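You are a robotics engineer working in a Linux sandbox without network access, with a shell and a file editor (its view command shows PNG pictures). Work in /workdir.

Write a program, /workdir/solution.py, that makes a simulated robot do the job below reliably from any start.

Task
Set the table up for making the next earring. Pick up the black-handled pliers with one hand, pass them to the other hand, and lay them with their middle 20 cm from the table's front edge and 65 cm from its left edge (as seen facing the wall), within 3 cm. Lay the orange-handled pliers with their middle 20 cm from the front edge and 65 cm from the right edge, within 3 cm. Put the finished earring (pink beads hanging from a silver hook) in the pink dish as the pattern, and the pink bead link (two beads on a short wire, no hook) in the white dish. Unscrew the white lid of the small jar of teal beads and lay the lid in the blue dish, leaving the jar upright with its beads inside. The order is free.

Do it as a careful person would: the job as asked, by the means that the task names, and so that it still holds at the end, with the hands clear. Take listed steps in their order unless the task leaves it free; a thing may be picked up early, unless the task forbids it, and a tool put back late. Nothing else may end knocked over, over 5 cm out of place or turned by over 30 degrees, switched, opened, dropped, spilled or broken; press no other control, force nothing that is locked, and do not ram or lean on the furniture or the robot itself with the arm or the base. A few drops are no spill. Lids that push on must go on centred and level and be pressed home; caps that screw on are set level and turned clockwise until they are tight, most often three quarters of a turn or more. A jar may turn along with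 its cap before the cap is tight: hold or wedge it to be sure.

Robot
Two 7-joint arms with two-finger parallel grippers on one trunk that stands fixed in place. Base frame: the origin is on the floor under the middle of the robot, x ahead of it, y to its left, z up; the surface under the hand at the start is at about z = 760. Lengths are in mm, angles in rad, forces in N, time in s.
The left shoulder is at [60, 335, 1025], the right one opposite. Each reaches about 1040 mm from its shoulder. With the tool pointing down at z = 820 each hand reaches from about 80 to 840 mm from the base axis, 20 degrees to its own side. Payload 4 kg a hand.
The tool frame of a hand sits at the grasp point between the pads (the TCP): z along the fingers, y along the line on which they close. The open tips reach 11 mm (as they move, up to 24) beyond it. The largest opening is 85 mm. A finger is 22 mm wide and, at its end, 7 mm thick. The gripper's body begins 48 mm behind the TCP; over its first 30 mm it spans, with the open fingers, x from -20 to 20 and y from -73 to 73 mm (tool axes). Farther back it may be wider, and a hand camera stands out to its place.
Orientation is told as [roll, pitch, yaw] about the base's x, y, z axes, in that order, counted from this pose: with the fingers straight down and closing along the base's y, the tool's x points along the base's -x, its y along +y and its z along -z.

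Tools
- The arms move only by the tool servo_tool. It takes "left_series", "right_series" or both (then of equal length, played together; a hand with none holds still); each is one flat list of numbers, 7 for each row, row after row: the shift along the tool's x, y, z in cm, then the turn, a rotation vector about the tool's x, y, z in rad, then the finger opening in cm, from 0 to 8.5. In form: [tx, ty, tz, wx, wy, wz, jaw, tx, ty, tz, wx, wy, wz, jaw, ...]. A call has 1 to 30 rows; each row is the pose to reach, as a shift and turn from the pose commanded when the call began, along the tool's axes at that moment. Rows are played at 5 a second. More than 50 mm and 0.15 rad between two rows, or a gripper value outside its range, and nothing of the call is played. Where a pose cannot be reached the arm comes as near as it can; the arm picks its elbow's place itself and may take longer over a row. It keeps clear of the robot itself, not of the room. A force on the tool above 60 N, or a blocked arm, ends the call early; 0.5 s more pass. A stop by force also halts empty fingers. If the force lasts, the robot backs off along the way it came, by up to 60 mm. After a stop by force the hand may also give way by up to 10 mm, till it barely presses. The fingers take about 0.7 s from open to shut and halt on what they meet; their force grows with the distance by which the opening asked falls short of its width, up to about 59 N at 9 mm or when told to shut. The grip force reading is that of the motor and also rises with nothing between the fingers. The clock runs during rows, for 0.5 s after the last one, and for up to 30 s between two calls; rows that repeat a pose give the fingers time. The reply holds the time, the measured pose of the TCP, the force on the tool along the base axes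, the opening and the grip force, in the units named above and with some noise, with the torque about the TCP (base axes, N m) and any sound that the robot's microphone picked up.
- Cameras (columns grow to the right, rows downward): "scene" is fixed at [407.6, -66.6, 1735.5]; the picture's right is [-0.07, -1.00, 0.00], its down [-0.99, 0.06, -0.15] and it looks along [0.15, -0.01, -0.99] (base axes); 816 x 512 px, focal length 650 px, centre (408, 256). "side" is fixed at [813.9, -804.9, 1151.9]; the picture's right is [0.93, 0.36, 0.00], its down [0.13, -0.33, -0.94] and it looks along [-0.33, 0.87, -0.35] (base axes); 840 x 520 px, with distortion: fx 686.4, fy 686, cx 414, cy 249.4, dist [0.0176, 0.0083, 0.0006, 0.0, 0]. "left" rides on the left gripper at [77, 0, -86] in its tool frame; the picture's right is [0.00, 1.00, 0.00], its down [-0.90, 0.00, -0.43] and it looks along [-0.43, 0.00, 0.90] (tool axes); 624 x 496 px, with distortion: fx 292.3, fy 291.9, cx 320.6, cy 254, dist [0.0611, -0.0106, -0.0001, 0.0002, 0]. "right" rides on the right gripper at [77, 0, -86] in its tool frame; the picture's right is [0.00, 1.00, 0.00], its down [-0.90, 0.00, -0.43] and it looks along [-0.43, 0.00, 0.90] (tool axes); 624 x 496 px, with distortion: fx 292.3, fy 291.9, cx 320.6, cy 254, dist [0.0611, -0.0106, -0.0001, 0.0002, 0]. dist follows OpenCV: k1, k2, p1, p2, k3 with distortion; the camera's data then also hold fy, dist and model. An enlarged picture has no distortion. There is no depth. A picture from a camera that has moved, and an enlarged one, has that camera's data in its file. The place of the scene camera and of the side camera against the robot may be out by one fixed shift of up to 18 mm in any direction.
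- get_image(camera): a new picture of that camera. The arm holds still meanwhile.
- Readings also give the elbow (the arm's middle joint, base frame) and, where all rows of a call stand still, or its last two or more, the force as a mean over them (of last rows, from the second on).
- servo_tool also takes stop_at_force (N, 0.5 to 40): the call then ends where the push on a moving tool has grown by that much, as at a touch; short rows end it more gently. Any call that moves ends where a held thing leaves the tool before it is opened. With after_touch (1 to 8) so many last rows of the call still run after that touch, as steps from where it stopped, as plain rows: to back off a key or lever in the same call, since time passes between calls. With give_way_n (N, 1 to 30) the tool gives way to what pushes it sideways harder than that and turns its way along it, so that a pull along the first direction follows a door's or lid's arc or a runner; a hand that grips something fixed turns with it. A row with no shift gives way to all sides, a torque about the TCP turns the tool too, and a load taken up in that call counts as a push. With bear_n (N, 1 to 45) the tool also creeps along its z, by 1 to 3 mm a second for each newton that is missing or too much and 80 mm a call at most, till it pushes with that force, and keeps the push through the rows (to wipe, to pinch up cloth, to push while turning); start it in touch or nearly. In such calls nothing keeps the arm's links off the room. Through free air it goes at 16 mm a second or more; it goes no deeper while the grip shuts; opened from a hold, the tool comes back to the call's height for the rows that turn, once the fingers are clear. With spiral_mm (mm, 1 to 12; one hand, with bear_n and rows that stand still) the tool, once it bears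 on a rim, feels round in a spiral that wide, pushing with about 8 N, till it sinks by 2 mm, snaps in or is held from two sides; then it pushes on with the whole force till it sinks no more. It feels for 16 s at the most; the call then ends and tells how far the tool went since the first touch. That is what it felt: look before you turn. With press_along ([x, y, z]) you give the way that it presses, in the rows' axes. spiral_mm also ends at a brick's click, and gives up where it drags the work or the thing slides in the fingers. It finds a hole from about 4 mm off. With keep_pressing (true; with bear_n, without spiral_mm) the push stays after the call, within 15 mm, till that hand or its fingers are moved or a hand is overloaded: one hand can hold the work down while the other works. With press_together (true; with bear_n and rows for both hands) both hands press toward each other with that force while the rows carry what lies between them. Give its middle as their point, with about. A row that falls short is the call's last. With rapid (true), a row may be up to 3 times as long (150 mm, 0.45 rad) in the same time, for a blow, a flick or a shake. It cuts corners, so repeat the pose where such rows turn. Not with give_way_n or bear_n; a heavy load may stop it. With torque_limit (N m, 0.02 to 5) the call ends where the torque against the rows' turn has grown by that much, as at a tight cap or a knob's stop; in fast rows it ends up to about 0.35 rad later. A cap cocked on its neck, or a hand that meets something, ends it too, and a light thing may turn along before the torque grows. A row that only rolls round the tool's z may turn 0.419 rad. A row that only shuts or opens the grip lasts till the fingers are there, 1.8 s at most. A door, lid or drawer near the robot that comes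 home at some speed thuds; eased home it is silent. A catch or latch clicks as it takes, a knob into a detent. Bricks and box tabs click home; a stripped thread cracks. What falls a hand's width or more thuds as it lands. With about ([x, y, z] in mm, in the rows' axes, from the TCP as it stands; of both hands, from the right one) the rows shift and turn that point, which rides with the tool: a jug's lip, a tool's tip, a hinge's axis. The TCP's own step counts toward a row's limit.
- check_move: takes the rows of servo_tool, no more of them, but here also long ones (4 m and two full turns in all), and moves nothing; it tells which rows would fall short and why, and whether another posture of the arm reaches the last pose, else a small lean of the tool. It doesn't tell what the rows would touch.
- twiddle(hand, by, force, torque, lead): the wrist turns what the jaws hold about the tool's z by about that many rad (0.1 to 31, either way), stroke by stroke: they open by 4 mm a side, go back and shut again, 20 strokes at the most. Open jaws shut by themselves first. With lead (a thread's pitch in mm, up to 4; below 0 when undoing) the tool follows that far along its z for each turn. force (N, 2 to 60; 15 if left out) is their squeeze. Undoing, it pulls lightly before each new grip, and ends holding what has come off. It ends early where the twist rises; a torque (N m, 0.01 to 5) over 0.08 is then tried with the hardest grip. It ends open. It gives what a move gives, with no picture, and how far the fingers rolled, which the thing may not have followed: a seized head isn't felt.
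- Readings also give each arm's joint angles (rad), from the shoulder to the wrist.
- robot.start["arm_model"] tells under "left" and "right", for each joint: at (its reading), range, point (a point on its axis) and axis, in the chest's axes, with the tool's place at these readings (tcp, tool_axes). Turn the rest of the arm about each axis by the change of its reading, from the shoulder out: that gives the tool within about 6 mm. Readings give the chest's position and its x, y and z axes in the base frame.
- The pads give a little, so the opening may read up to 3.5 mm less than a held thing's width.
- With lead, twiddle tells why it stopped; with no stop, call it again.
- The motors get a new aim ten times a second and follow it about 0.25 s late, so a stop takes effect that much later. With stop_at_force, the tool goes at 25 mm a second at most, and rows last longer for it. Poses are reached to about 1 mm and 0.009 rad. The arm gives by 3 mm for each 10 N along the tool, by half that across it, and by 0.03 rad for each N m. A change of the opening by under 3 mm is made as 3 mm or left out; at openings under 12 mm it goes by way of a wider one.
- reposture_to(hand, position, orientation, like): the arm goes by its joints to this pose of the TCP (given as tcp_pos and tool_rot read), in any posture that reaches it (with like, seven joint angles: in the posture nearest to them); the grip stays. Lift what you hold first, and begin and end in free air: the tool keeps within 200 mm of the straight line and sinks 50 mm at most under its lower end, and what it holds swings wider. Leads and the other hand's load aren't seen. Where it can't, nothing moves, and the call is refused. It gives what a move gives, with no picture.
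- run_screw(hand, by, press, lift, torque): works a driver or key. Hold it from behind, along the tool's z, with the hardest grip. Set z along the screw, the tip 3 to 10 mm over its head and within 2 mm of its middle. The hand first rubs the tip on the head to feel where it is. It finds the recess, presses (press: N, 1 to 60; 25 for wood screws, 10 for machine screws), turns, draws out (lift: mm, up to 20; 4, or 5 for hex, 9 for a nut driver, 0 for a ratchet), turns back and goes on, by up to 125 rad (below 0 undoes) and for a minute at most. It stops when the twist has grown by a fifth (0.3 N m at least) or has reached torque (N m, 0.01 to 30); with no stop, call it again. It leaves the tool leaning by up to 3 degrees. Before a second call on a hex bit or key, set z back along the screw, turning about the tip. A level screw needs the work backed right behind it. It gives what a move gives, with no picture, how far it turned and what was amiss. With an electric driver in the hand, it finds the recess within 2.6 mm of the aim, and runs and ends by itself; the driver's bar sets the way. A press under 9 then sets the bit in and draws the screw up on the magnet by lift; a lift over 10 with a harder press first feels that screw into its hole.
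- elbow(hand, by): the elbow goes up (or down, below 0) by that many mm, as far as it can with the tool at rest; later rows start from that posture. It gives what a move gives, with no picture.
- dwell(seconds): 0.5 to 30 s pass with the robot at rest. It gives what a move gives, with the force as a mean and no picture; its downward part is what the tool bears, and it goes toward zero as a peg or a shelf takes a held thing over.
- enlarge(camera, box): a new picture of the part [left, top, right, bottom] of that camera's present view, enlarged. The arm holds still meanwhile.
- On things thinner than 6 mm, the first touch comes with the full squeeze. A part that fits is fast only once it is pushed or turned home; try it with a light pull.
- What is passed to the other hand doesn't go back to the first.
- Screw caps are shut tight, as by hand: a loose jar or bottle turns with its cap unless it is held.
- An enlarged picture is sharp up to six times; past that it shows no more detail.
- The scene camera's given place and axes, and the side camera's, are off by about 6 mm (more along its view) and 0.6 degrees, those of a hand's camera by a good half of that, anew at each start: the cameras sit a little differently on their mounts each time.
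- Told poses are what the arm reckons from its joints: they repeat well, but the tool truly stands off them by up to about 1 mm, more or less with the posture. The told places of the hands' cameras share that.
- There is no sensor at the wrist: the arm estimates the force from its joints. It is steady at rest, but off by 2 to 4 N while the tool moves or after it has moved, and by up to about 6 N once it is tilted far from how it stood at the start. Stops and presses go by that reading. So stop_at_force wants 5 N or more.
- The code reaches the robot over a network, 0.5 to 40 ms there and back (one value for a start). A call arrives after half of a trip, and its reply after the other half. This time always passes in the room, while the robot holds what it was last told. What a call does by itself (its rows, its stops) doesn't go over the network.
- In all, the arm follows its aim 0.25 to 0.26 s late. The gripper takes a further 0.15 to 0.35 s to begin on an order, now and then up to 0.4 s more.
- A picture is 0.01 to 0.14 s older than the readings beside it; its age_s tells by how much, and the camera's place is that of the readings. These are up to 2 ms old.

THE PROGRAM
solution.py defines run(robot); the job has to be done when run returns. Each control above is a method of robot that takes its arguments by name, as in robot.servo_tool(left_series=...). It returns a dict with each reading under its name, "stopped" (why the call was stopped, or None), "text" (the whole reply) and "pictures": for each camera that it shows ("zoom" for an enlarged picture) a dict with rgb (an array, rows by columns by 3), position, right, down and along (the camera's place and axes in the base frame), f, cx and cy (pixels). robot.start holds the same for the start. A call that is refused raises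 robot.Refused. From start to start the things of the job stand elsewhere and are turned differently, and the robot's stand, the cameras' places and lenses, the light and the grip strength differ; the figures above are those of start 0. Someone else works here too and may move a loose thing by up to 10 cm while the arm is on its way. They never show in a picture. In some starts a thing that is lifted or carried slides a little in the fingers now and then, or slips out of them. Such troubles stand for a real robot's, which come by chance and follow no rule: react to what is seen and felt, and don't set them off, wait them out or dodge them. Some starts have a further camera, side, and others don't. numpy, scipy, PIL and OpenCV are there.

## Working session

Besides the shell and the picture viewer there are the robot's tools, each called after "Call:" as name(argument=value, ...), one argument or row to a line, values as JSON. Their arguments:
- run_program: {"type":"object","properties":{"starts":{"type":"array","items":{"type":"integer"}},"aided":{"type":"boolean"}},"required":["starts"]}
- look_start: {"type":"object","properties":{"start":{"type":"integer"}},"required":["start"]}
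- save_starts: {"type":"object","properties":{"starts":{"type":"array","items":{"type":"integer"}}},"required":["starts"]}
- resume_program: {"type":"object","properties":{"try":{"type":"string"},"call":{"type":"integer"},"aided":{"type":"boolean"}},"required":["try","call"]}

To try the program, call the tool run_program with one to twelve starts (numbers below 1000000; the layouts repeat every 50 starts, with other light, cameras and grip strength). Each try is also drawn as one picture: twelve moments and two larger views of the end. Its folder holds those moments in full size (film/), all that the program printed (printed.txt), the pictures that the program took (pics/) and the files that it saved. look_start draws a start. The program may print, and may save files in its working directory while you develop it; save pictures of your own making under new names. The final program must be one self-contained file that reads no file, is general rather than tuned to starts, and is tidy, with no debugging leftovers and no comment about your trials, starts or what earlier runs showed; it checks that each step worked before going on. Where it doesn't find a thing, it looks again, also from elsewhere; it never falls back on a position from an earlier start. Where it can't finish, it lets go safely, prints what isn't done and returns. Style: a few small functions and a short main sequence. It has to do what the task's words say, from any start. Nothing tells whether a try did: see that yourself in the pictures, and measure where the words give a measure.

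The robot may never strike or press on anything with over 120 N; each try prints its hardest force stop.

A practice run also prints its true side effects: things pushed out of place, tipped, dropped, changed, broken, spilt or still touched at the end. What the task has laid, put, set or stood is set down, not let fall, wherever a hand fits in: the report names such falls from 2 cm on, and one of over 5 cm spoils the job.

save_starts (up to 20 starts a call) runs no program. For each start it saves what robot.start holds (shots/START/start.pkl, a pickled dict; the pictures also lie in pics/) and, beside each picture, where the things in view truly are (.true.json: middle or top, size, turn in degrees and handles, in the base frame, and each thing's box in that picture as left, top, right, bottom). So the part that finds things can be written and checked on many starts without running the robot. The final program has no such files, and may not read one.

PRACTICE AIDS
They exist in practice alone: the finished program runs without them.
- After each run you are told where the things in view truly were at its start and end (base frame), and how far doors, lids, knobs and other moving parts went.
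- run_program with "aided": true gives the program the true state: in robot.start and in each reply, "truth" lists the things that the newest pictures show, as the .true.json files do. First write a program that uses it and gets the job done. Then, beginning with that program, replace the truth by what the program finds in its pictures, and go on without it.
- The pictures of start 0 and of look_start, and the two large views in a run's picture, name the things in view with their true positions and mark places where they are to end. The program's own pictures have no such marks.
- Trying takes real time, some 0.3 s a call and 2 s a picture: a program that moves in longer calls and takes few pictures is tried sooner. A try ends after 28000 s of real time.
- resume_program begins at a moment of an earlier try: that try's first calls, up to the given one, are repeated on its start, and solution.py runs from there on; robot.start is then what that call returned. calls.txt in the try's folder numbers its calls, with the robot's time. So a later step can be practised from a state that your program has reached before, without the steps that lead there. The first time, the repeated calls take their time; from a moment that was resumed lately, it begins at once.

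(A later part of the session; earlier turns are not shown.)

```bash
cd /workdir/dev; cat p4_bench.py p5_handle.py
```

```text
# ---------------------------------------------------------------- the table and what is on it

CARRY = 85.0
CAMERA, SIGHT = np.array([77.0, 0.0, -86.0]), np.array([-0.174, 0.0, 0.985])


def sight_pose(point, axes):
    """The pose at carrying height from which the hand's camera sees the point just past the fingers."""
    ray, camera = axes @ SIGHT, axes @ CAMERA
    return point + ray * (CARRY + 25 + camera[2]) / ray[2] - camera, axes


def disc(radius):
    return cv2.getStructuringElement(cv2.MORPH_ELLIPSE, (2 * radius + 1,) * 2)


class Ground:
    """A map, in cells of 1 mm, of how high the things seen by the hands' cameras may be."""
    ORIGIN = np.array([-400, -1400])

    def __init__(self):
        self.heights = np.zeros((2000, 2800), np.uint8)

    def patch(self, centre, radius):
        x, y = np.rint(centre[:2]).astype(int) - self.ORIGIN
        return self.heights[x - radius:x + radius + 1, y - radius:y + radius + 1]

    def note(self, picture, centre, rounds):
        view = View(picture, np.rint(centre), 170, 1.0, 3)
        inner = ndimage.binary_erosion(view.valid, iterations=5)
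        tone = np.where(view.valid[..., None], view.tone, 0)
        marks = np.abs(tone - blur(tone, 2)).max(2) > 0.07
        coloured = np.uint8(np.ptp(blur(tone, 1), axis=2) > 0.25) & (tone.max(2) > -0.9)
        bulky = cv2.morphologyEx(coloured, cv2.MORPH_OPEN, disc(9))
        heights = np.max([4 * marks, 12 * (coloured | (tone.max(2) < -0.9)), 65 * bulky], 0)
        for xy in rounds:
            heights[view.near(xy, DISH_RADIUS + 6)] = 0
        self.patch(centre, 170)[inner] = heights[inner]

    def erase(self, points):
        for xy in points:
            self.patch(xy, 6)[:] = 0

    def crowding(self, centre, places):
        """A function that tells how much a set of points near `centre` gets in the way of things."""
        guess = self.patch(centre, 260).astype(np.float32)
        corner = np.rint(centre[:2]) - 260
        xy = corner + np.moveaxis(np.indices(guess.shape), 0, -1)
        sure = np.minimum(guess, 20)
        for name, seen in places.items():
            r = np.linalg.norm(xy - seen.xy, axis=-1)
            if name in DISHES:
                sure[r < 41] = np.interp(r[r < 41], [25, 38], [DISH_FLOOR, DISH_HEIGHT])
            elif name == "jar":
                sure[r < 24] = JAR_HEIGHT
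        layers = np.stack([cv2.dilate(image, disc(margin)) for image, margin in
                           ((sure, 1), (sure, 4), (sure, 10), (guess, 6))], -1)

        def cost(points):
            points = points[points[:, 2] < TABLE + 70]
            x, y = np.clip(np.rint(points[:, :2] - corner).astype(int), 0, 520).T
            depth = (layers[x, y] - np.maximum(points[:, 2:] - TABLE, 0)).max(0, initial=0)
            return np.minimum(depth / 8, 1) @ [3.0, 0.8, 0.2, 0.3]
        return cost


class Bench:
    """The robot at its table, and where the things were last seen."""

    def __init__(self, robot):
        readings = dict(robot.start)
        self.robot = robot
        self.arms = [Arm(robot, name, readings) for name in ("left", "right")]
        self.ground = Ground()
        self.corners, self.places, self.history = {}, {}, {}

    def other(self, arm):
        return self.arms[arm is self.arms[0]]

    def table_point(self, from_front, from_side, side):
        """The point this far from the front edge and from the left (1) or right (-1) edge."""
        inward = bearing(self.corners[-side] - self.corners[side])
        return self.corners[side] + from_side * unit(inward) + from_front * unit(inward + side * np.pi / 2)

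    def withdraw(self, arm):
        """Frees an empty hand from whatever is between its fingers and lifts it."""
        if arm.load is None and arm.read("grip_force") > 3:
            arm.grip(min(arm.read("opening") + 14, OPEN))
        if arm.position[2] < TABLE + CARRY + 10:
            arm.rise(TABLE + CARRY + 25 - arm.position[2])

    def park(self, arm):
        position = np.array([430.0, 50 + 520 * arm.side, 1040])
        if np.linalg.norm(arm.position - position) > 20:
            self.withdraw(arm)
            arm.jaw = arm.jaw if arm.load else OPEN
            arm.travel(position, attitude(1.2 * arm.side, 0.44))

    def bring(self, arm, pose, then=()):
        """Makes way for this arm and brings it to a pose over the table."""
        self.park(self.other(arm))
        self.withdraw(arm)
        arm.jaw = arm.jaw if arm.load else OPEN
        arm.travel(*pose, then=then)

    def picture(self, arm, enlarged=None):
        """What the hand's camera sees, or the part `enlarged` of that; the hands are masked out."""
        if enlarged is None:
            picture = self.robot.get_image(camera=arm.name)["pictures"][arm.name]
        else:
            picture = self.robot.enlarge(camera=arm.name, box=[int(b) for b in enlarged])["pictures"]["zoom"]
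        picture = remount(picture, arm.mount)
        solids = arm.solids()[:13] + self.other(arm).solids() + carried_solids(arm)
        picture = dict(picture, free=uncovered(picture, solids))
        keep(picture)  #DEV
        return picture

    def close_up(self, arm, picture, point, size):
        """An enlarged picture of `size` round a point of the hand's present picture."""
        half = size * picture["f"] / ((point - picture["position"]) @ picture["along"]) * np.array([0.63, 0.5])
        centre = np.clip(project(picture, point), half, picture["rgb"].shape[1::-1] - half)
        return self.picture(arm, [*(centre - half), *(centre + half)])

    def glance(self, arm, xy):
        """Takes a picture and notes the dishes and the clutter round `xy`."""
        picture = self.picture(arm)
        dishes = [(name, seen) for name, seen in find_dishes(picture, xy, 190) if name in DISHES]
        self.places.update(dishes[::-1])
        self.ground.note(picture, xy, [seen.xy for _, seen in dishes])
        log('glance', arm.name, xy.round(), [(n, s.xy.round(1).tolist(), round(float(s.score), 2)) for n, s in dishes])  #DEV
        return picture

    def look_pose(self, arm, xy, least_tilt=0.0):
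        """A pose to look from; toward the back, where tall things stand, the hand leans in from the front."""
        if xy[0] > self.corners[1][0] + 520:
            least_tilt = max(least_tilt, 0.55)
        for turn, tilt in itertools.product((0, 0.6, -0.6, 1.2, -1.2), (0.35, 0.55, 0.75, 0.95, 1.1)):
            pose = sight_pose(above(xy, 0), attitude(arm.outward(xy) + turn, tilt))
            if tilt >= least_tilt and arm.posture(*pose)[1] > 0.12:
                return pose
        return None

    def look(self, xy, arms=None, least_tilt=0.0):
        """Brings the handiest camera over a place; gives its arm."""
        def effort(arm):
            return np.linalg.norm(arm.shoulder[:2] - xy) - 150 * (arm.position[2] < 1020)

        for arm in sorted(arms or self.arms, key=effort):
            pose = self.look_pose(arm, xy, least_tilt)
            if pose:
                self.bring(arm, pose)
                return arm
        return None

    def spot(self, arm, name, xy):
        """The thing, if the hand's camera shows it from where it is."""
        picture = self.glance(arm, xy)
        found = recognise(name, picture, xy, 190)
        if name in BEADS:
            found = self.tell_beads(arm, picture, name, sorted(
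                (s for s in found if s.score > 0.085), key=lambda s: np.linalg.norm(s.xy - xy)))
        elif name == "jar":
            found = [seen for seen in found if shows_teal(picture, seen.xy)]
        log('spot', name, [(s.xy.round(1).tolist(), round(np.degrees(s.yaw)), round(float(s.score), 2)) for s in found])  #DEV
        if found:
            self.places[name] = found[0]
        return found[0] if found else None

    def tell_beads(self, arm, picture, name, specks):
        taken = [self.places[dish].xy for other, dish in BEADS.items() if other != name and other in self.history]
        for speck in specks[:3]:
            if all(np.linalg.norm(speck.xy - xy) > DISH_RADIUS for xy in taken):
                pairs = dict(bead_pairs(self.close_up(arm, picture, above(speck.xy, 3), 76), speck.xy))
                self.places.update(pairs)
                if name in pairs:
                    return [pairs[name]]
        return []

    def overview(self):
        """The fixed camera's picture, with the empty hands out of its way."""
        for arm in self.arms:
            if arm.load is None:
                self.park(arm)
        picture = self.robot.get_image(camera="scene")["pictures"]["scene"]
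        keep(picture)  #DEV
        return picture

    def leads(self, name):
        """Places to look for a thing: where it was, where the fixed camera suggests, then all over."""
        if name in self.places:
            yield self.places[name].xy
        for seen in recognise(name, self.overview(), self.table_point(380, 750, 1), 560)[:4]:
            yield seen.xy
        for from_side, from_front in itertools.product((640, 860, 420, 1080), (180, 390, 600)):
            yield self.table_point(from_front, from_side, 1)

    def find(self, name, arms=None):
        """Looks at the thing from close by; gives the arm whose camera is then over it."""
        for xy in self.leads(name):
            for _ in range(3):
                arm = self.look(xy, arms, least_tilt=0.75 * (name == "jar"))
                seen = arm and self.spot(arm, name, xy)
                if not seen:
                    break
                if np.linalg.norm(seen.xy - xy) < 60:
                    return arm
                xy = seen.xy
        self.places.pop(name, None)
        raise Trouble(f"the {name} was not found")


def survey(bench):
    """Measures the table's front corners, checks each hand's camera against its fingers, and takes stock."""
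    for arm in bench.arms:
        bench.park(arm)
    for arm in bench.arms:
        rough = table_corner(bench.picture(arm), np.array([300.0, 50 + 750 * arm.side]), arm.side, 220)
        if rough is None:
            raise Trouble("the table's corner was not found")
        axes = attitude(arm.side * np.pi / 2, 0.44)
        arm.travel(above(rough + [160, -60 * arm.side], 270) - axes @ CAMERA, axes)
        arm.mount = np.zeros(4)
        picture, opening = bench.picture(arm), float(arm.read("opening"))
        tips = {side: bench.close_up(arm, picture, arm.position + arm.axes @ [0, side * opening / 2, 11], 34)
                for side in (-1, 1)}
        arm.mount = fit_mount(tips, arm.position, arm.axes, opening)
        log('mount', arm.mount)  #DEV
        exact = table_corner(remount(picture, arm.mount), rough, arm.side, 40)
        bench.corners[arm.side] = rough if exact is None else exact
        bench.park(arm)
    picture = bench.overview()
    for name in (*DISHES, *PLIERS, "jar"):
        for seen in recognise(name, picture, bench.table_point(380, 750, 1), 560)[:1]:
            bench.places[name] = seen
    log('stock', {n: s.xy.round().tolist() for n, s in bench.places.items()})  #DEV


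# ---------------------------------------------------------------- taking and putting

# A way to hold a thing: the pads' lowest corner in the thing's own frame, the hand's heading against the
# thing's yaw, its tilt, the width between the pads, and the opening with which the hand comes and goes.
Hold = namedtuple("Hold", "corner turn tilt width opening")
# A hand with such a hold, with the thing at `xy`, turned by `yaw` and `lift` over the table.
Plan = namedtuple("Plan", "cost arm hold xy yaw lift")
YAWS = np.linspace(-np.pi, np.pi, 24, endpoint=False)


def hand_pose(hold, xy, yaw, lift):
    axes = attitude(yaw + hold.turn, hold.tilt)
    corner = above(placed(hold.corner[:2], xy, yaw), lift + hold.corner[2])
    return corner - axes @ [-11, 0, tip_reach(hold.width)], axes


def bead_holds(name):
    """The link is taken by its waist, the earring by the bead away from its hook."""
    bead = np.array([-3.0 if name == "earring" else 0.0, 0.0])
    for (tilt, ahead), end, skew in itertools.product(
            ((0.35, 4.0), (0.55, 1.8), (0.75, 0.3), (0.95, -1.2)), (0, np.pi), (0, 0.25, -0.25, 0.5, -0.5, 0.75, -0.75)):
        corner = (*(bead - ahead * unit(end + skew)), 0)
        yield abs(tilt - 0.45) + abs(skew) * 1.2, Hold(corner, end + skew, tilt, 5.7, 14 + 10 * abs(skew))


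def handle_hold(name, side, index, toward_nose, tilt, depth=0.0):
    """Pliers are taken by one handle."""
    handle = PLIERS[name].handle * [1, side] - [0, side * (name == "orange pliers")]
    turn = bearing(handle[index - 1] - handle[index + 1]) + np.pi * (not toward_nose)
    return Hold((*(handle[index] - (0.75 - tilt) * 15 * unit(turn)), -depth), turn, tilt, 10.0, 26.0)


def pliers_holds(name):
    for side, index, toward_nose, tilt in itertools.product((1, -1), (8, 10), (True, False), (0.3, 0.55, 0.75)):
        yield 0.4 * tilt, handle_hold(name, side, index, toward_nose, tilt)


def outline(name):
    """Points that cover a thing, in its own plane."""
    if name in PLIERS:
        half = along([(PLIERS[name].nose, 5), (0, 0), *PLIERS[name].handle], 40)
        lines = np.concatenate([half, half * [1, -1]])
    else:
        lines = np.concatenate([unit(YAWS).T * radius for radius in (6, 17)])
    return np.concatenate([lines + 5 * unit(angle) for angle in YAWS[::4]])


def carried_solids(arm):
    if arm.load is None:
        return []
    name, hold = arm.load
    position, axes = hand_pose(hold, np.zeros(2), 0.0, 0.0)
    cube = np.array(list(itertools.product((-5, 5), (-5, 5), (-3, 14))))
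    points = above(outline(name), 0)[:, None] + cube
    return list(arm.position + (points - position) @ axes @ arm.axes.T)


def approach(plan):
    """The poses to look from, to hover at and to work at."""
    position, axes = hand_pose(*plan[2:])
    point = above(placed(plan.hold.corner[:2], plan.xy, plan.yaw), plan.lift)
    return sight_pose(point, axes), (position + CARRY * UP, axes), (position, axes)


def choose(bench, plans):
    """The cheapest plan within reach, counting what the hand would come near and how far it has to turn."""
    crowding = bench.ground.crowding(plans[0].xy, bench.places)
    points = {opening: box_points(hand_boxes(opening), 7).reshape(-1, 3) for opening in {p.hold.opening for p in plans}}

    def cost(plan):
        position, axes = hand_pose(*plan[2:])
        heading = plan.yaw + plan.hold.turn
        awkward = 0.08 * wrap(heading - plan.arm.outward(position)) ** 2
        shift = 0.08 * min(np.linalg.norm(approach(plan)[0][0] - plan.arm.position) / 20, 1)
        return plan.cost + awkward + shift + crowding(position + points[plan.hold.opening] @ axes.T)

    for plan in sorted((p._replace(cost=cost(p)) for p in plans), key=lambda p: p.cost):
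        if all(plan.arm.posture(*pose)[1] > 0.12 for pose in approach(plan)):
            log('plan %.2f' % plan.cost, plan.arm.name, np.round(plan.hold.corner, 1), np.round(plan.hold[1:], 2), np.round(plan.xy, 1), round(np.degrees(plan.yaw)))  #DEV
            return plan
    raise Trouble("no way to reach it")


def line_up(bench, plans, watched):
    """Plans, looks again from the planned approach, and plans anew, till the plan stands; then hovers."""
    for attempt in range(5):
        plan = choose(bench, plans())
        sight, hover, work = approach(plan)
        if attempt and np.linalg.norm(plan.arm.position - sight[0]) < 30 and np.allclose(plan.arm.axes, sight[1], atol=0.3):
            plan.arm.jaw = plan.arm.jaw if plan.arm.load else plan.hold.opening
            plan.arm.move(*hover)
            return plan
        bench.bring(plan.arm, sight, then=[hover, work])
        if watched is None:
            bench.glance(plan.arm, plan.xy)
        elif not bench.spot(plan.arm, watched, bench.places[watched].xy):
            bench.find(watched, [plan.arm] if plan.arm.load else None)
    raise Trouble("things keep moving")


def close_on(arm, width):
    arm.grip(max(width - 9, 2.5))
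    if not arm.holds(width):
        raise Trouble("the fingers closed on nothing")


def pick(bench, name, holds, arm_costs):
    """Takes the thing from the table; gives the arm that has it."""
    def plans():
        seen = bench.places[name]
        return [Plan(cost + extra, arm, hold, seen.xy, seen.yaw, 0.0)
                for cost, hold in holds for arm, extra in arm_costs.items()]

    plan = line_up(bench, plans, name)
    arm, hold = plan.arm, plan.hold
    growth = tip_reach(hold.width) - tip_reach(hold.opening)
    if arm.lower(hand_pose(*plan[2:])[0] - growth * UP) > 14:
        raise Trouble("something is in the way")
    arm.rise(growth + 0.3)
    close_on(arm, hold.width)
    arm.load = (name, hold)
    bench.ground.erase(placed(outline(name), plan.xy, plan.yaw))
    arm.rise(CARRY)
    return arm


def release(bench, plan):
    arm, (name, _) = plan.arm, plan.arm.load
    arm.load = None
    arm.grip(plan.hold.opening)
    bench.places[name] = Seen(plan.xy, plan.yaw, 1.0)
    arm.rise(CARRY)


def set_down(bench, plan):
    """Lowers the load till it or the fingers touch, and lets go there."""
    if plan.arm.lower(hand_pose(*plan[2:])[0]) > 12:
        raise Trouble("something is in the way")
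    plan.arm.rise(0.6)
    release(bench, plan)


def layings(bench, name, goal, slack):
    """Poses (cost, xy, yaw) that bring the thing's middle to within `slack` of the goal."""
    crowding = bench.ground.crowding(goal, bench.places)
    offsets = [np.zeros(2)] + [share * slack * unit(a) for share, step in ((0.5, 4), (1, 2)) for a in YAWS[::step]]
    middle, points = PLIERS[name].middle if name in PLIERS else (0, 0), outline(name)
    for yaw, offset in itertools.product(YAWS, offsets):
        xy = goal + offset - placed(middle, 0, yaw)
        yield 0.25 * (offset @ offset) / slack ** 2 + 2 * crowding(above(placed(points, xy, yaw), 0)), xy, yaw


def lay(bench, arm, goal, slack):
    """Lays the arm's load on free table at the goal."""
    name, hold = arm.load
    set_down(bench, line_up(bench, lambda: [Plan(cost, arm, hold, xy, yaw, -hold.corner[2] * (hold.corner[2] < 0))
                                            for cost, xy, yaw in layings(bench, name, goal, slack)], None))


def set_aside(bench, arm):
    """Lays the arm's load where both hands can reach it."""
    lay(bench, arm, bench.table_point(260, 760, 1), 90)


def over_dish(bench, arm, dish, lift, middle=(0, 0)):
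    """Brings the arm's load over the middle of a dish."""
    _, hold = arm.load
    holds = [hold._replace(tilt=tilt) for tilt in {hold.tilt, 0.35, 0.55, 0.75}]
    return line_up(bench, lambda: [
        Plan(2 * abs(h.tilt - hold.tilt), arm, h, bench.places[dish].xy - placed(middle, 0, yaw), yaw, lift)
        for h in holds for yaw in YAWS], dish)
```

```bash
cd /workdir/dev; cat p6_steps.py; cat build.py lg.sh pv.py env.py; ls /workdir
```

```text
# ---------------------------------------------------------------- the steps
# Each step first looks whether its part of the job stands done and says so; if not, it makes one try.

def in_dish(bench, arm, dish):
    """Whether two pink beads lie in the dish under this arm's camera."""
    xy = bench.places[dish].xy
    pairs = bead_pairs(bench.close_up(arm, bench.picture(arm), above(xy, DISH_FLOOR), 90), xy)
    log('in dish', [(n, (s.xy - xy).round(1).tolist(), round(float(s.score), 2)) for n, s in pairs])  #DEV
    return any(np.linalg.norm(seen.xy - xy) < 30 for _, seen in pairs)


def sort_beads(bench, name):
    dish = BEADS[name]
    if name in bench.history and in_dish(bench, bench.find(dish), dish):
        return True
    bench.history.pop(name, None)
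    if dish not in bench.places:
        bench.find(dish)
    bench.find(name)

    def reaches(arm):
        xy = bench.places[dish].xy
        return any(arm.posture(above(xy, 20), attitude(arm.outward(xy), tilt))[1] > 0.15 and
                   arm.stretch(above(xy, 110), attitude(arm.outward(xy), tilt)) < 700 for tilt in (0.35, 0.75))

    arm = pick(bench, name, list(bead_holds(name)), {arm: 0 if reaches(arm) else 3 for arm in bench.arms})
    if not reaches(arm):
        set_aside(bench, arm)
        return False
    set_down(bench, over_dish(bench, arm, dish, DISH_FLOOR, middle=(5 * (name == "earring"), 0)))
    bench.history[name] = "sorted"
    return False


def slide_dish(bench, dish, goal):
    """Draws an empty dish a little away from a goal, with the fingertips inside it."""
    hold = Hold((-11, 0, 8), 0, 0.0, 20, 20)
    xy = bench.places[dish].xy
    distance = min(75 - np.linalg.norm(xy - goal), 41)
    crowding = bench.ground.crowding(xy, {n: s for n, s in bench.places.items() if n != dish})
    rim = above(DISH_RADIUS * unit(YAWS).T, 0)

    def cost(yaw):
        end = xy + distance * unit(yaw)
        return crowding(rim + [*end, 0]) - np.linalg.norm(end - goal) / 10

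    way = min(YAWS, key=cost)
    plan = line_up(bench, lambda: [Plan(0, arm, hold._replace(tilt=0.2), bench.places[dish].xy, yaw, 0.0)
                                   for arm in bench.arms for yaw in (way, way + np.pi)], dish)
    if np.linalg.norm(plan.xy - xy) > 8:
        return
    arm, (position, _) = plan.arm, hand_pose(*plan[2:])
    arm.move(position + 30 * UP)
    if arm.move(position, step=3, stop_at_force=6):
        raise Trouble("something is in the dish")
    bench.history[dish] = "slid"
    arm.move(position + np.r_[(distance + 11) * unit(way), 0], step=4)
    arm.move(position + np.r_[distance * unit(way), 0])
    arm.rise(CARRY)
    bench.find(dish)


def make_room(bench, name, goal):
    """Looks at the goal, and slides a dish that stands on it just far enough."""
    bench.glance(bench.look(goal), goal)
    room = min(cost for cost, _, _ in layings(bench, name, goal, 12))
    log('room %.2f' % room)  #DEV
    for dish in DISHES:
        if room > 1 and dish in bench.places and dish not in bench.history:
            if np.linalg.norm(bench.places[dish].xy - goal) < 65:
                slide_dish(bench, dish, goal)


def hand_over(bench, giver):
    """The other hand takes the pliers by their free handle, in the air; gives that hand's arm."""
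    name, given = giver.load
    taker, lift = bench.other(giver), CARRY
    hold = handle_hold(name, -np.sign(given.corner[1]), 5, False, 0.65, depth=3)._replace(opening=32.0)
    place = bench.table_point(230, 750, 1)

    def room(yaw):
        xy = place - placed(PLIERS[name].middle, 0, yaw)
        poses = [(giver, hand_pose(given, xy, yaw, lift))] + [(taker, p) for p in approach(Plan(0, taker, hold, xy, yaw, lift))]
        return min(arm.posture(*pose)[1] for arm, pose in poses) - 0.1 * abs(wrap(yaw + giver.side * np.pi / 2))

    yaw = max(YAWS, key=room)
    xy = place - placed(PLIERS[name].middle, 0, yaw)
    bench.bring(giver, hand_pose(given, xy, yaw, lift))
    sight, hover, work = approach(Plan(0, taker, hold, xy, yaw, lift))
    taker.travel(*sight, then=[hover, work])
    seen = fit_pliers(View(bench.picture(taker), place, 110, 0.6, lift + 7), name, xy, yaw)
    log('in hand', (seen.xy - xy).round(1), np.degrees(wrap(seen.yaw - yaw)).round(1), seen.score)  #DEV
    if seen.score < 0.35 or not giver.holds(given.width):
        raise Trouble("the pliers are not where the hand should have them")
    position, axes = hand_pose(hold, seen.xy, seen.yaw, lift)
    taker.jaw = hold.opening
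    taker.move(position + 45 * (UP - axes[:, 2]) / 2, axes)
    if taker.move(position, step=4, stop_at_force=6):
        raise Trouble("the second hand met something")
    close_on(taker, hold.width)
    giver.load, taker.load = None, (name, hold)
    bench.history[name] = taker
    giver.grip(given.opening)
    giver.move(giver.position - 70 * giver.axes[:, 2])
    return taker


def lay_pliers(bench, name, side, passing=False):
    goal = bench.table_point(200, 650, side)
    taker = bench.history.get(name)
    if taker:
        bench.find(name)
        seen = bench.places[name]
        log('pliers off by', (placed(PLIERS[name].middle, seen.xy, seen.yaw) - goal).round(1))  #DEV
        if np.linalg.norm(placed(PLIERS[name].middle, seen.xy, seen.yaw) - goal) < 17:
            return True
    make_room(bench, name, goal)
    bench.find(name)
    if passing and not taker:
        holds = [(0, handle_hold(name, handle, index, True, 0.75)) for handle in (1, -1) for index in (11, 12)]
        arm = hand_over(bench, pick(bench, name, holds, {bench.arms[1]: 0, bench.arms[0]: 1}))
    else:
        arms = [taker] if passing else bench.arms
        arm = pick(bench, name, list(pliers_holds(name)), {arm: 0.2 * (arm.side != side) for arm in arms})
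        bench.history[name] = arm
    lay(bench, arm, goal, 12)
    return False


JAR_HOLD = Hold((-4, 0, 2), 0, 1.05, 46.0, 66.0)
LID_HOLD = Hold((-2, 0, 2), 0, 0.6, 45.0, 57.0)
STROKE = np.linspace(-0.55, 0.55, 10)


def hold_jar(bench):
    """One hand takes the jar low down, from a side that leaves the other hand room to turn the lid."""
    def turnable(arm, xy, yaw):
        plans = [Plan(0, arm, LID_HOLD, xy, yaw + np.pi + turn, JAR_HEIGHT - LID_HEIGHT) for turn in STROKE[::3]]
        return min(arm.posture(*pose)[1] for plan in plans for pose in approach(plan)[1:]) > 0.1

    def plans():
        xy = bench.places["jar"].xy
        return [Plan(0 if turnable(bench.other(arm), xy, yaw) else 20, arm, JAR_HOLD, xy, yaw, 0.0)
                for arm in bench.arms for yaw in YAWS]

    plan = line_up(bench, plans, "jar")
    if plan.arm.move(hand_pose(*plan[2:])[0], step=4.5, stop_at_force=6):
        raise Trouble("something is in the way")
    close_on(plan.arm, JAR_HOLD.width)
    return plan


def unscrew(bench):
    """Turns the lid stroke by stroke till a light pull lifts it; gives the arm that then has it."""
    held = hold_jar(bench)
    arm, middle, lift = bench.other(held.arm), held.yaw + np.pi, JAR_HEIGHT - LID_HEIGHT

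    def stroke(xy, lift):
        return [hand_pose(LID_HOLD, xy, middle + turn, lift) for turn in STROKE]

    sight = sight_pose(above(held.xy, lift), attitude(middle, LID_HOLD.tilt))
    arm.travel(*sight, then=stroke(held.xy, lift)[::3])
    lids = find_lids(bench.picture(arm), held.xy, 45, JAR_HEIGHT)
    log('lid', [((s.xy - held.xy).round(1), s.score) for s in lids])  #DEV
    if not lids or np.linalg.norm(lids[0].xy - held.xy) > 12:
        raise Trouble("the lid is not where it should be")
    position, axes = stroke(lids[0].xy, lift)[0]
    arm.jaw = LID_HOLD.opening
    arm.move(position + 35 * UP, axes)
    if arm.move(position, step=4, stop_at_force=6):
        raise Trouble("the hand met something over the lid")
    for count in range(24):
        poses = stroke(lids[0].xy, lift + 0.4 * count)
        close_on(arm, LID_HOLD.width)
        offset = arm.position - poses[0][0]
        arm.play([(position + offset, axes, arm.jaw) for position, axes in poses[1:]])
        if not arm.move(arm.position + 14 * UP, step=1.5, stop_at_force=8) and arm.holds(LID_HOLD.width):
            arm.load = ("lid", LID_HOLD)
            bench.history["jar"] = "open"
            arm.move(arm.position + 20 * UP - 30 * arm.axes[:, 2])
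            arm.move(arm.position - np.r_[110 * unit(middle), 0])
            return arm
        arm.grip(LID_HOLD.opening)
        arm.play([(position, axes, arm.jaw) for position, axes in poses[::-1]])
    raise Trouble("the lid does not come off")


def lid_in_dish(bench, arm):
    xy = bench.places["blue dish"].xy
    picture = bench.picture(arm)
    lids = find_lids(picture, xy, 45, DISH_FLOOR + LID_HEIGHT)
    log('lid in dish', [((s.xy - xy).round(1), s.score) for s in lids])  #DEV
    return any(np.linalg.norm(seen.xy - xy) < 20 for seen in lids)


def move_lid(bench):
    if "jar" in bench.history:
        if lid_in_dish(bench, bench.find("blue dish")):
            return True
        bench.find("lid")
        holds = [(tilt, Hold((*(-(2 if tilt > 0.5 else 7) * unit(turn)), 0), turn, tilt, 45.0, 57.0))
                 for turn in YAWS for tilt in (0.3, 0.6)]
        arm = pick(bench, "lid", holds, dict.fromkeys(bench.arms, 0))
    else:
        bench.find("blue dish")
        bench.find("jar")
        arm = unscrew(bench)
    plan = over_dish(bench, arm, "blue dish", DISH_FLOOR + 12)
    arm.lower(hand_pose(*plan[2:])[0])
    release(bench, plan._replace(hold=plan.hold._replace(opening=50.0)))
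    return False


STEPS = {
    "put the earring in the pink dish": lambda bench: sort_beads(bench, "earring"),
    "put the bead link in the white dish": lambda bench: sort_beads(bench, "link"),
    "lay the orange pliers": lambda bench: lay_pliers(bench, "orange pliers", -1),
    "pass and lay the black pliers": lambda bench: lay_pliers(bench, "black pliers", 1, passing=True),
    "unscrew the lid and lay it in the blue dish": move_lid}


# ---------------------------------------------------------------- the job

def clear_hands(bench):
    """Sets down whatever is still held and brings both hands out of the way."""
    for arm in sorted(bench.arms, key=lambda arm: -arm.position[2]):
        if arm.load and arm.holds(arm.load[1].width):
            set_aside(bench, arm)
        elif arm.load:
            bench.places[arm.load[0]] = Seen(arm.position[:2], 0.0, 0.0)
        arm.load = None
        bench.park(arm)


def persist(bench, step, tries):
    """Repeats a step till it finds its part done."""
    for _ in range(tries):
        try:
            if step(bench):
                return True
        except (Trouble, bench.robot.Refused) as trouble:
            log('TROUBLE', trouble)  #DEV
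            print('trouble:', str(trouble)[:80])  #DEV
            clear_hands(bench)
    return False


def run(robot):
    bench = Bench(robot)
    survey(bench)
    for name, step in STEPS.items():
        if ONLY and not any(word in name for word in ONLY): continue  #DEV
        log('=====', name)  #DEV
        if not persist(bench, step, 3):
            print("Not done:", name)
    clear_hands(bench)
import sys,os
only=[a for a in sys.argv[1:] if a!='final']
s=''.join(open(f'/workdir/dev/{f}').read() for f in sorted(os.listdir('/workdir/dev')) if f[0]=='p' and f[1].isdigit() and f.endswith('.py'))
if 'final' in sys.argv:
    s=''.join(l for l in s.splitlines(True) if '#DEV' not in l)
    while '\n\n\n\n' in s: s=s.replace('\n\n\n\n','\n\n\n')
else: s=s.replace('ONLY = []','ONLY = %r'%only)
open('/workdir/solution.py','w').write(s); compile(s,'s','exec'); print(len(s.splitlines()),'lines')
#!/bin/bash
# lg.sh RUNDIR-glob section-regex [lines]
f=$(ls -d /workdir/runs/$1*/log.txt | head -1)
awk -v pat="$2" '/^=====/{on=($0~pat)} on||pat=="" {print}' $f | sed -E 's/\[ +/[/g; s/ +\]/]/g; s/ +/ /g; s/\. / /g; s/\.\]/]/g; s/stopped in row ([0-9]+) \([a-z ]+\): the force on the tool changed by as much as was asked.*got/TOUCH \1/' | cut -c1-${W:-190}
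import sys,glob,pickle,cv2,numpy as np
sys.path.insert(0,'/workdir/dev')
from util import save,montage,small
def getp(run,k):
    p=pickle.load(open(glob.glob(f'/workdir/runs/{run}*/p{int(k):03d}.pkl')[0],'rb'))
    p['rgb']=cv2.imdecode(p['rgb'],1)
    if 'free' in p: p['free']=cv2.imdecode(p['free'],0)
    return p
if __name__=='__main__':
    ims=[]; run=sys.argv[1]
    for k in sys.argv[3:]:
        if ':' in k: run,k=k.split(':')
        p=getp(run,k); im=p['rgb'].copy()
        if 'free' in p: im[cv2.morphologyEx(p['free'],cv2.MORPH_GRADIENT,np.ones((2,2)))>0]=(255,255,0)
        cv2.putText(im,k,(5,25),0,.8,(255,0,0),2); ims.append(small(im,float(sys.argv[2])))
    save('a',montage(ims,min(len(ims),int(1900/ims[0].shape[1]))))
from util import *
import time
def logp(*a): print(*a)
exec(''.join(open(f'/workdir/dev/{f}').read() for f in sorted(__import__('os').listdir('/workdir/dev')) if f[0]=='p' and f[1].isdigit() and f.endswith('.py')))
log=lambda *a: None
G=gathered()
for n,(d,T) in G.items():
    M={}
    for h in ('left','right'):
        f={s:d['finger_%s%d'%(h,s)] for s in (-1,1)}; M[h]=fit_mount(f,f[1]['tcp'],f[1]['axes'],f[1]['opening'])
    for k,p in list(d.items()):
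        if p['cam'] in M:
            q=remount(p,M[p['cam']]); q['raw']=p; q['free']=uncovered(q,p['tcp']+box_points(hand_boxes(p['opening'])+[-1.,1.],4)@p['axes'].T); d[k]=q
L=pickle.load(open('/workdir/dev/layouts.pkl','rb'))
np.set_printoptions(suppress=True,precision=2,linewidth=200)
dev
pics
runs
shots
solution.py
start0
view
```

```bash
cd /workdir; ls runs; cat dev/util.py; python dev/pv.py 008 0.75 2 3 4 6 7 8 66 67; dev/lg.sh 008 "" | head -40
```

```text
003_start0
004_start0
005_start1
005_start2
006_start16
007_start1
007_start11
007_start19
007_start2
007_start23
007_start5
007_start7
008_start5
import pickle, json, numpy as np, cv2
def load(n):
    s=pickle.load(open(f'/workdir/shots/{n}/start.pkl','rb'))
    return s
def truth(n,cam='scene'):
    return json.load(open(f'/workdir/shots/{n}/pics/000_{cam}.true.json'))['things']
def save(name,rgb):
    cv2.imwrite(f'/workdir/view/{name}.png',cv2.cvtColor(np.ascontiguousarray(rgb),cv2.COLOR_RGB2BGR))
def montage(ims,cols):
    h=max(i.shape[0] for i in ims); w=max(i.shape[1] for i in ims)
    rows=(len(ims)+cols-1)//cols
    out=np.zeros((rows*h,cols*w,3),np.uint8)
    for k,i in enumerate(ims):
        out[(k//cols)*h:(k//cols)*h+i.shape[0],(k%cols)*w:(k%cols)*w+i.shape[1]]=i
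    return out
import glob
def rundir(k):
    return sorted(glob.glob(f'/workdir/runs/{k:03d}_*'))[0]
def pk(k,name):
    return pickle.load(open(glob.glob(rundir(k)+f'/**/{name}.pkl',recursive=True)[0],'rb'))
def gathered():
    out={}
    for f in sorted(glob.glob('/workdir/runs/00[67]_*/data.pkl')):
        d,T=pickle.load(open(f,'rb'))
        for p in d.values(): p['rgb']=cv2.imdecode(p['rgb'],1)
        out[int(f.split('start')[1].split('/')[0])]=(d,T)
    return dict(sorted(out.items()))
def small(i,f): return cv2.resize(i,None,fx=f,fy=f,interpolation=cv2.INTER_AREA)
check left left hand would fall short: row 7, 8, 9, 10, 11, 12, 13, 14, 15, 16 (row 7: joint 6, 7 at its end (1 is at the shoulder); short by 11.0 mm and 0.07 rad; another posture of the arm
 5.0 left [449.2 455.5 1052.2] [-0.3 0.3 -0.1] [-19 16 -0] F [-1.1 -0.4 -0.1] T [0.22 -0.4 0.01] jaw 85.1 0.1 
 8.2 left [430.6 569.4 1040.2] [0.6 -0.6 0.2] [69 25 0] F [-1.1 1.4 1] T [0 -0.12 -0.14] jaw 85.1 0.1 
check right right hand would fall short: row 8, 9, 10, 11, 12, 13, 14, 15, 16 (row 8: joint 6, 7 at its end (1 is at the shoulder); short by 6.0 mm and 0.052 rad; another posture of the arm 
 13.1 right [450.9 -387.2 1038.1] [-0.2 -0 -0.2] [19 16 0] F [-1.4 1 -0.7] T [-0.07 -0.12 -0.01] jaw 85.1 0.0 
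 16.3 right [430.4 -470 1040.5] [0.4 0 0.5] [-69 25 0] F [-0.6 -0.3 -1.6] T [-0.09 -0.07 0.04] jaw 85.1 0.0 
pic 1
corner 1 [248 857.5] 0.65506774
 18.4 left [408.2 765.2 919.4] [0.2 0.7 0] [90 25 -0] F [-0.9 0.3 1] T [0.13 -0.23 -0.13] jaw 85.1 0.2 
pic 2
pic 3
pic 4
mount [3 6.45 8.02 0.09]
corner 1 [254.5 856.5] 0.16517793
 20.6 left [430.8 569.2 1039.1] [0.8 -0.8 -0.9] [69 25 0] F [0 1.1 0.4] T [0.01 0.25 0.12] jaw 85.1 0.0 
pic 5
corner -1 [248 -650] 0.53766614
 22.3 right [407.5 -557.6 919.1] [-0.5 -0.6 -0.3] [-90 25 -1] F [-0.2 -0.1 -0.6] T [0.04 -0.03 -0.04] jaw 85.1 0.1 
pic 6
pic 7
pic 8
mount [-0.56 -2.75 4.12 -0]
corner -1 [251.5 -651] 0.49297053
 24.1 right [429.5 -469.2 1041] [-0.5 0.8 1] [-69 26 0] F [-0.7 -1.1 -2.4] T [-0.06 -0.17 0] jaw 85.1 0.2 
pic 9
stock {'pink dish': [699.0, -153.0], 'white dish': [376.0, -136.0], 'blue dish': [358.0, 39.0], 'black pliers': [750.0, 76.0], 'orange pliers': [513.0, 46.0], 'jar': [468.0, -133.0]}
===== put the earring in the pink dish
pic 10
 34.4 left [421.3 142.4 869.1] [1 -0.6 -0.9] [-28 20 0] F [-1.1 -0.2 -1.6] T [0.15 -0.51 -0.22] jaw 85.1 0.0 
pic 11
glance left [492 105] []
pic 12
spot earring [([497.4, 89.0], 157, 0.92)]
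plan 0.83 left [1 -0 0] [3.14 0.35 5.7 14] [497.4 89] 157
 36.2 left [422.3 122.4 870.2] [0.5 0.9 0.2] [-23 20 -0] F [-1.6 0 -1.1] T [0.24 -0.41 -0.09] jaw 85.1 0.0 
pic 13
glance left [497 89] []
pic 14
spot earring [([499.0, 88.8], 158, 0.91)]
plan 0.76 left [1 -0 0] [3.14 0.35 5.7 14] [499 88.8] 158
```

View /workdir/view/a.png

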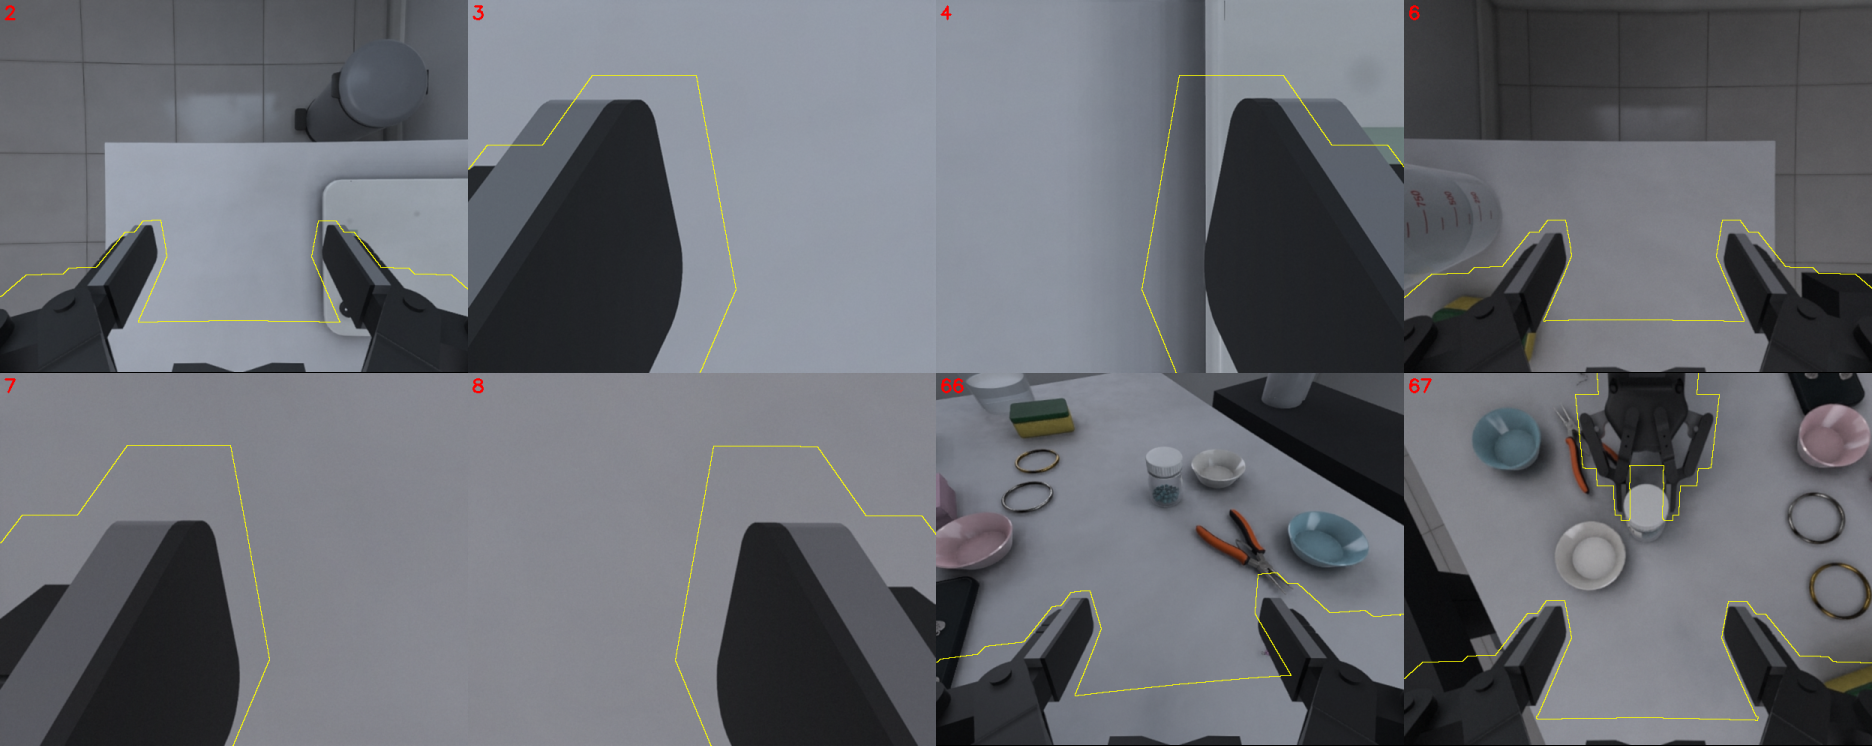

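```bash
cd /workdir; dev/lg.sh 008 "black" | cut -c1-200 | head -70; ls runs/008_start5 | grep -v '^p[0-9]'; tail -5 runs/008_start5/printed.txt
```

```text
===== pass and lay the black pliers
 211.7 right [429.4 -470.1 1039.4] [-0.6 -0.1 -0.6] [-69 25 0] F [-1.2 0.1 -0.6] T [-0.07 -0.12 0.09] jaw 85.1 0.1 
 214.6 left [374.4 182.4 869.3] [-0.8 -1 -0.7] [16 20 -0] F [0.1 -0.4 -0.9] T [0.14 -0.09 -0.33] jaw 84.8 0.1 
pic 59
glance left [453 206] []
room 0.00
 217.3 left [674.3 106.1 869.4] [0.7 1.4 -0.6] [-20 20 -0] F [0.5 0.6 -1.3] T [0.04 -0.3 -0.29] jaw 84.8 0.1 
pic 60
glance left [750 76] []
spot black pliers [([754.3, 61.6], 20, 0.93)]
plan 0.43 right [-69.9 44.8 -0] [-0.13 0.75 10 26] [754.3 61.6] 20
 221.4 left [430.6 571.2 1038.8] [0.6 1.2 -1.2] [69 25 -0] F [-0.5 0.2 -0.7] T [0.4 -0.07 -0.05] jaw 84.8 0.1 
 224.9 right [533.5 50.2 869.7] [0.6 0.4 -0.3] [13 43 -0] F [-2.2 -1.2 -1.3] T [0.12 -0.49 0.19] jaw 85.1 0.2 
pic 61
glance right [754 62] []
spot black pliers [([759.8, 69.7], 24, 0.87)]
plan 0.38 right [-65.5 44.3 -0] [-0.17 0.75 10 26] [759.8 69.7] 24
 227.2 right [674.3 80.2 870] [0.6 -1.1 -0.3] [14 43 0] F [-1.8 -0.8 -0.7] T [0.02 -0.42 0.19] jaw 25.6 0.0 
 228.1 right [673 82 825.3] [-0.7 0.7 0.5] [14 43 0] F [0 -0.2 -0.8] T [0.13 -0.08 0.24] jaw 25.6 0.0 
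 232.1 right [673.3 81.1 785] [-0.4 -0.2 5.9] [14 43 0] F [0.4 0 0.1] T [0.1 -0.08 0.22] jaw 25.6 0.3 TOUCH 17 
 233.0 right [673.3 81.1 785.1] [0 0 -0.7] [14 43 0] F [0.5 0 -0.3] T [0.1 -0.07 0.22] jaw 25.6 0.4 
 234.5 right [673.4 80.9 785.9] [0.1 -0.2 0.8] [14 43 0] F [0.3 -0.4 -2] T [0.23 -0.21 0.34] jaw 9.9 40.8 
 235.8 right [673.3 80.6 870.9] [-0.1 -0.3 0] [14 43 0] F [-1.2 -0.8 -2.3] T [0.12 -0.2 0.16] jaw 9.9 41.5 
 238.0 right [420.1 131.6 870.9] [0.2 0 0.6] [21 43 -0] F [-0.9 -1.1 -0.8] T [0.04 -0.08 0.25] jaw 9.6 41.1 
check left left hand would fall short: row 9, 10, 11, 12, 13, 14 (row 9: joint 6, 7 at its end (1 is at the shoulder); short by 5.0 mm and 0.035 rad; another posture of the arm reaches the l
 243.2 left [529.7 237.4 965] [-0.6 -0.1 -0] [-94 36 0] F [-0.5 0.3 -2.6] T [-0.07 -0.24 -0.17] jaw 84.8 0.0 
 244.5 left [544.6 192.2 954.5] [0.7 0.1 -0.5] [-116 37 -0] F [0.7 -1.4 -1.2] T [0.07 -0.11 -0.22] jaw 84.8 0.1 
pic 62
in hand [3.7 1.1] -10.1 0.7015541574673656
 246.1 left [495.9 99.6 909.2] [-0 -0.8 0.8] [-126 37 0] F [-1 -0.8 -1.3] T [0.13 -0.08 -0.16] jaw 32.3 0.1 
 249.1 left [488.3 89.8 867.6] [0.4 0.4 -0.4] [-126 37 0] F [0.5 0.2 -1.4] T [0.06 0.13 -0.22] jaw 32.3 0.1 
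 250.8 left [488.1 89.5 867.6] [-0.2 -0.3 0] [-126 37 0] F [0.1 -1.6 -1.7] T [-0.1 0.07 -0.02] jaw 11.2 41.8 
 252.5 right [420.8 132 870.7] [-0.1 0.2 0.1] [21 43 0] F [-2.3 -1 -0.5] T [0.18 -0.3 0.24] jaw 25.6 1.0 
 253.8 right [375.7 114.8 922.1] [-0.6 -0.4 0] [21 43 -0] F [0.7 0.9 -2.3] T [0.05 -0.11 0.03] jaw 25.6 0.1 
plan 0.12 left [-39.9 -33.9 -3] [3.74 0.65 10 32] [445.2 238.1] 90
 257.8 right [428.8 -469.8 1039.3] [-1.2 0.2 -0.7] [-69 25 -0] F [-0.7 0.9 -1.5] T [-0.1 -0.07 -0.01] jaw 85.1 0.0 
 260.3 left [408.5 302.8 873] [-0.6 1 0] [-56 37 -0] F [-2.2 -0.6 -2.1] T [0.16 -0.53 -0.08] jaw 2.9 0.1 stopped in row 11 (left hand): the held thing left the tool; the commanded pose is no
TROUBLE stopped in row 11 (left hand): the held thing left the tool; the commanded pose is now the measured one
 265.6 left [429.6 570.3 1039.9] [-0.4 0.3 -0.1] [69 25 0] F [-0.4 0.1 -1.1] T [0.14 0.08 -0.21] jaw 85.1 0.1 
check left left hand would fall short: row 7, 8, 9, 10, 11, 12, 13 (row 7: joint 4 at its end (1 is at the shoulder); short by 38.0 mm and 0.087 rad; no clear posture reaches the last pose f
check left left hand would fall short: row 11, 12, 13, 14, 15 (row 11: joint 4, 7 at its end (1 is at the shoulder); short by 18.0 mm and 0.209 rad; no clear posture reaches the last pose fr
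reposture left [1.63 0.83 -0.41 2.33 -2.35 -1.33 -0.21]
 266.5 left [429.6 570.3 1039.8] [0 0 -0.1] [69 25 0] F [-0.4 0.1 -0.9] T [0.14 0.04 -0.2] jaw 85.1 0.0 
TROUBLE it found no way there; nothing moved
check left left hand would fall short: row 7, 8, 9, 10, 11, 12, 13 (row 7: joint 4 at its end (1 is at the shoulder); short by 38.0 mm and 0.07 rad; no clear posture reaches the last pose fr
check left left hand would fall short: row 11, 12, 13, 14, 15 (row 11: joint 4 at its end (1 is at the shoulder); short by 18.0 mm and 0.227 rad; no clear posture reaches the last pose from 
reposture left [1.63 0.83 -0.41 2.33 -2.35 -1.33 -0.21]
 267.5 left [429.6 570.3 1039.8] [0 0 0] [69 25 0] F [-0.4 0.1 -0.9] T [0.14 0.06 -0.21] jaw 85.1 0.0 
TROUBLE it found no way there; nothing moved
calls.txt
film
film.png
log.txt
pics
printed.txt
solution.py
Not done: pass and lay the black pliers
trouble: the lid is not where it should be
trouble: things keep moving
trouble: the lid is not where it should be
Not done: unscrew the lid and lay it in the blue dish
```

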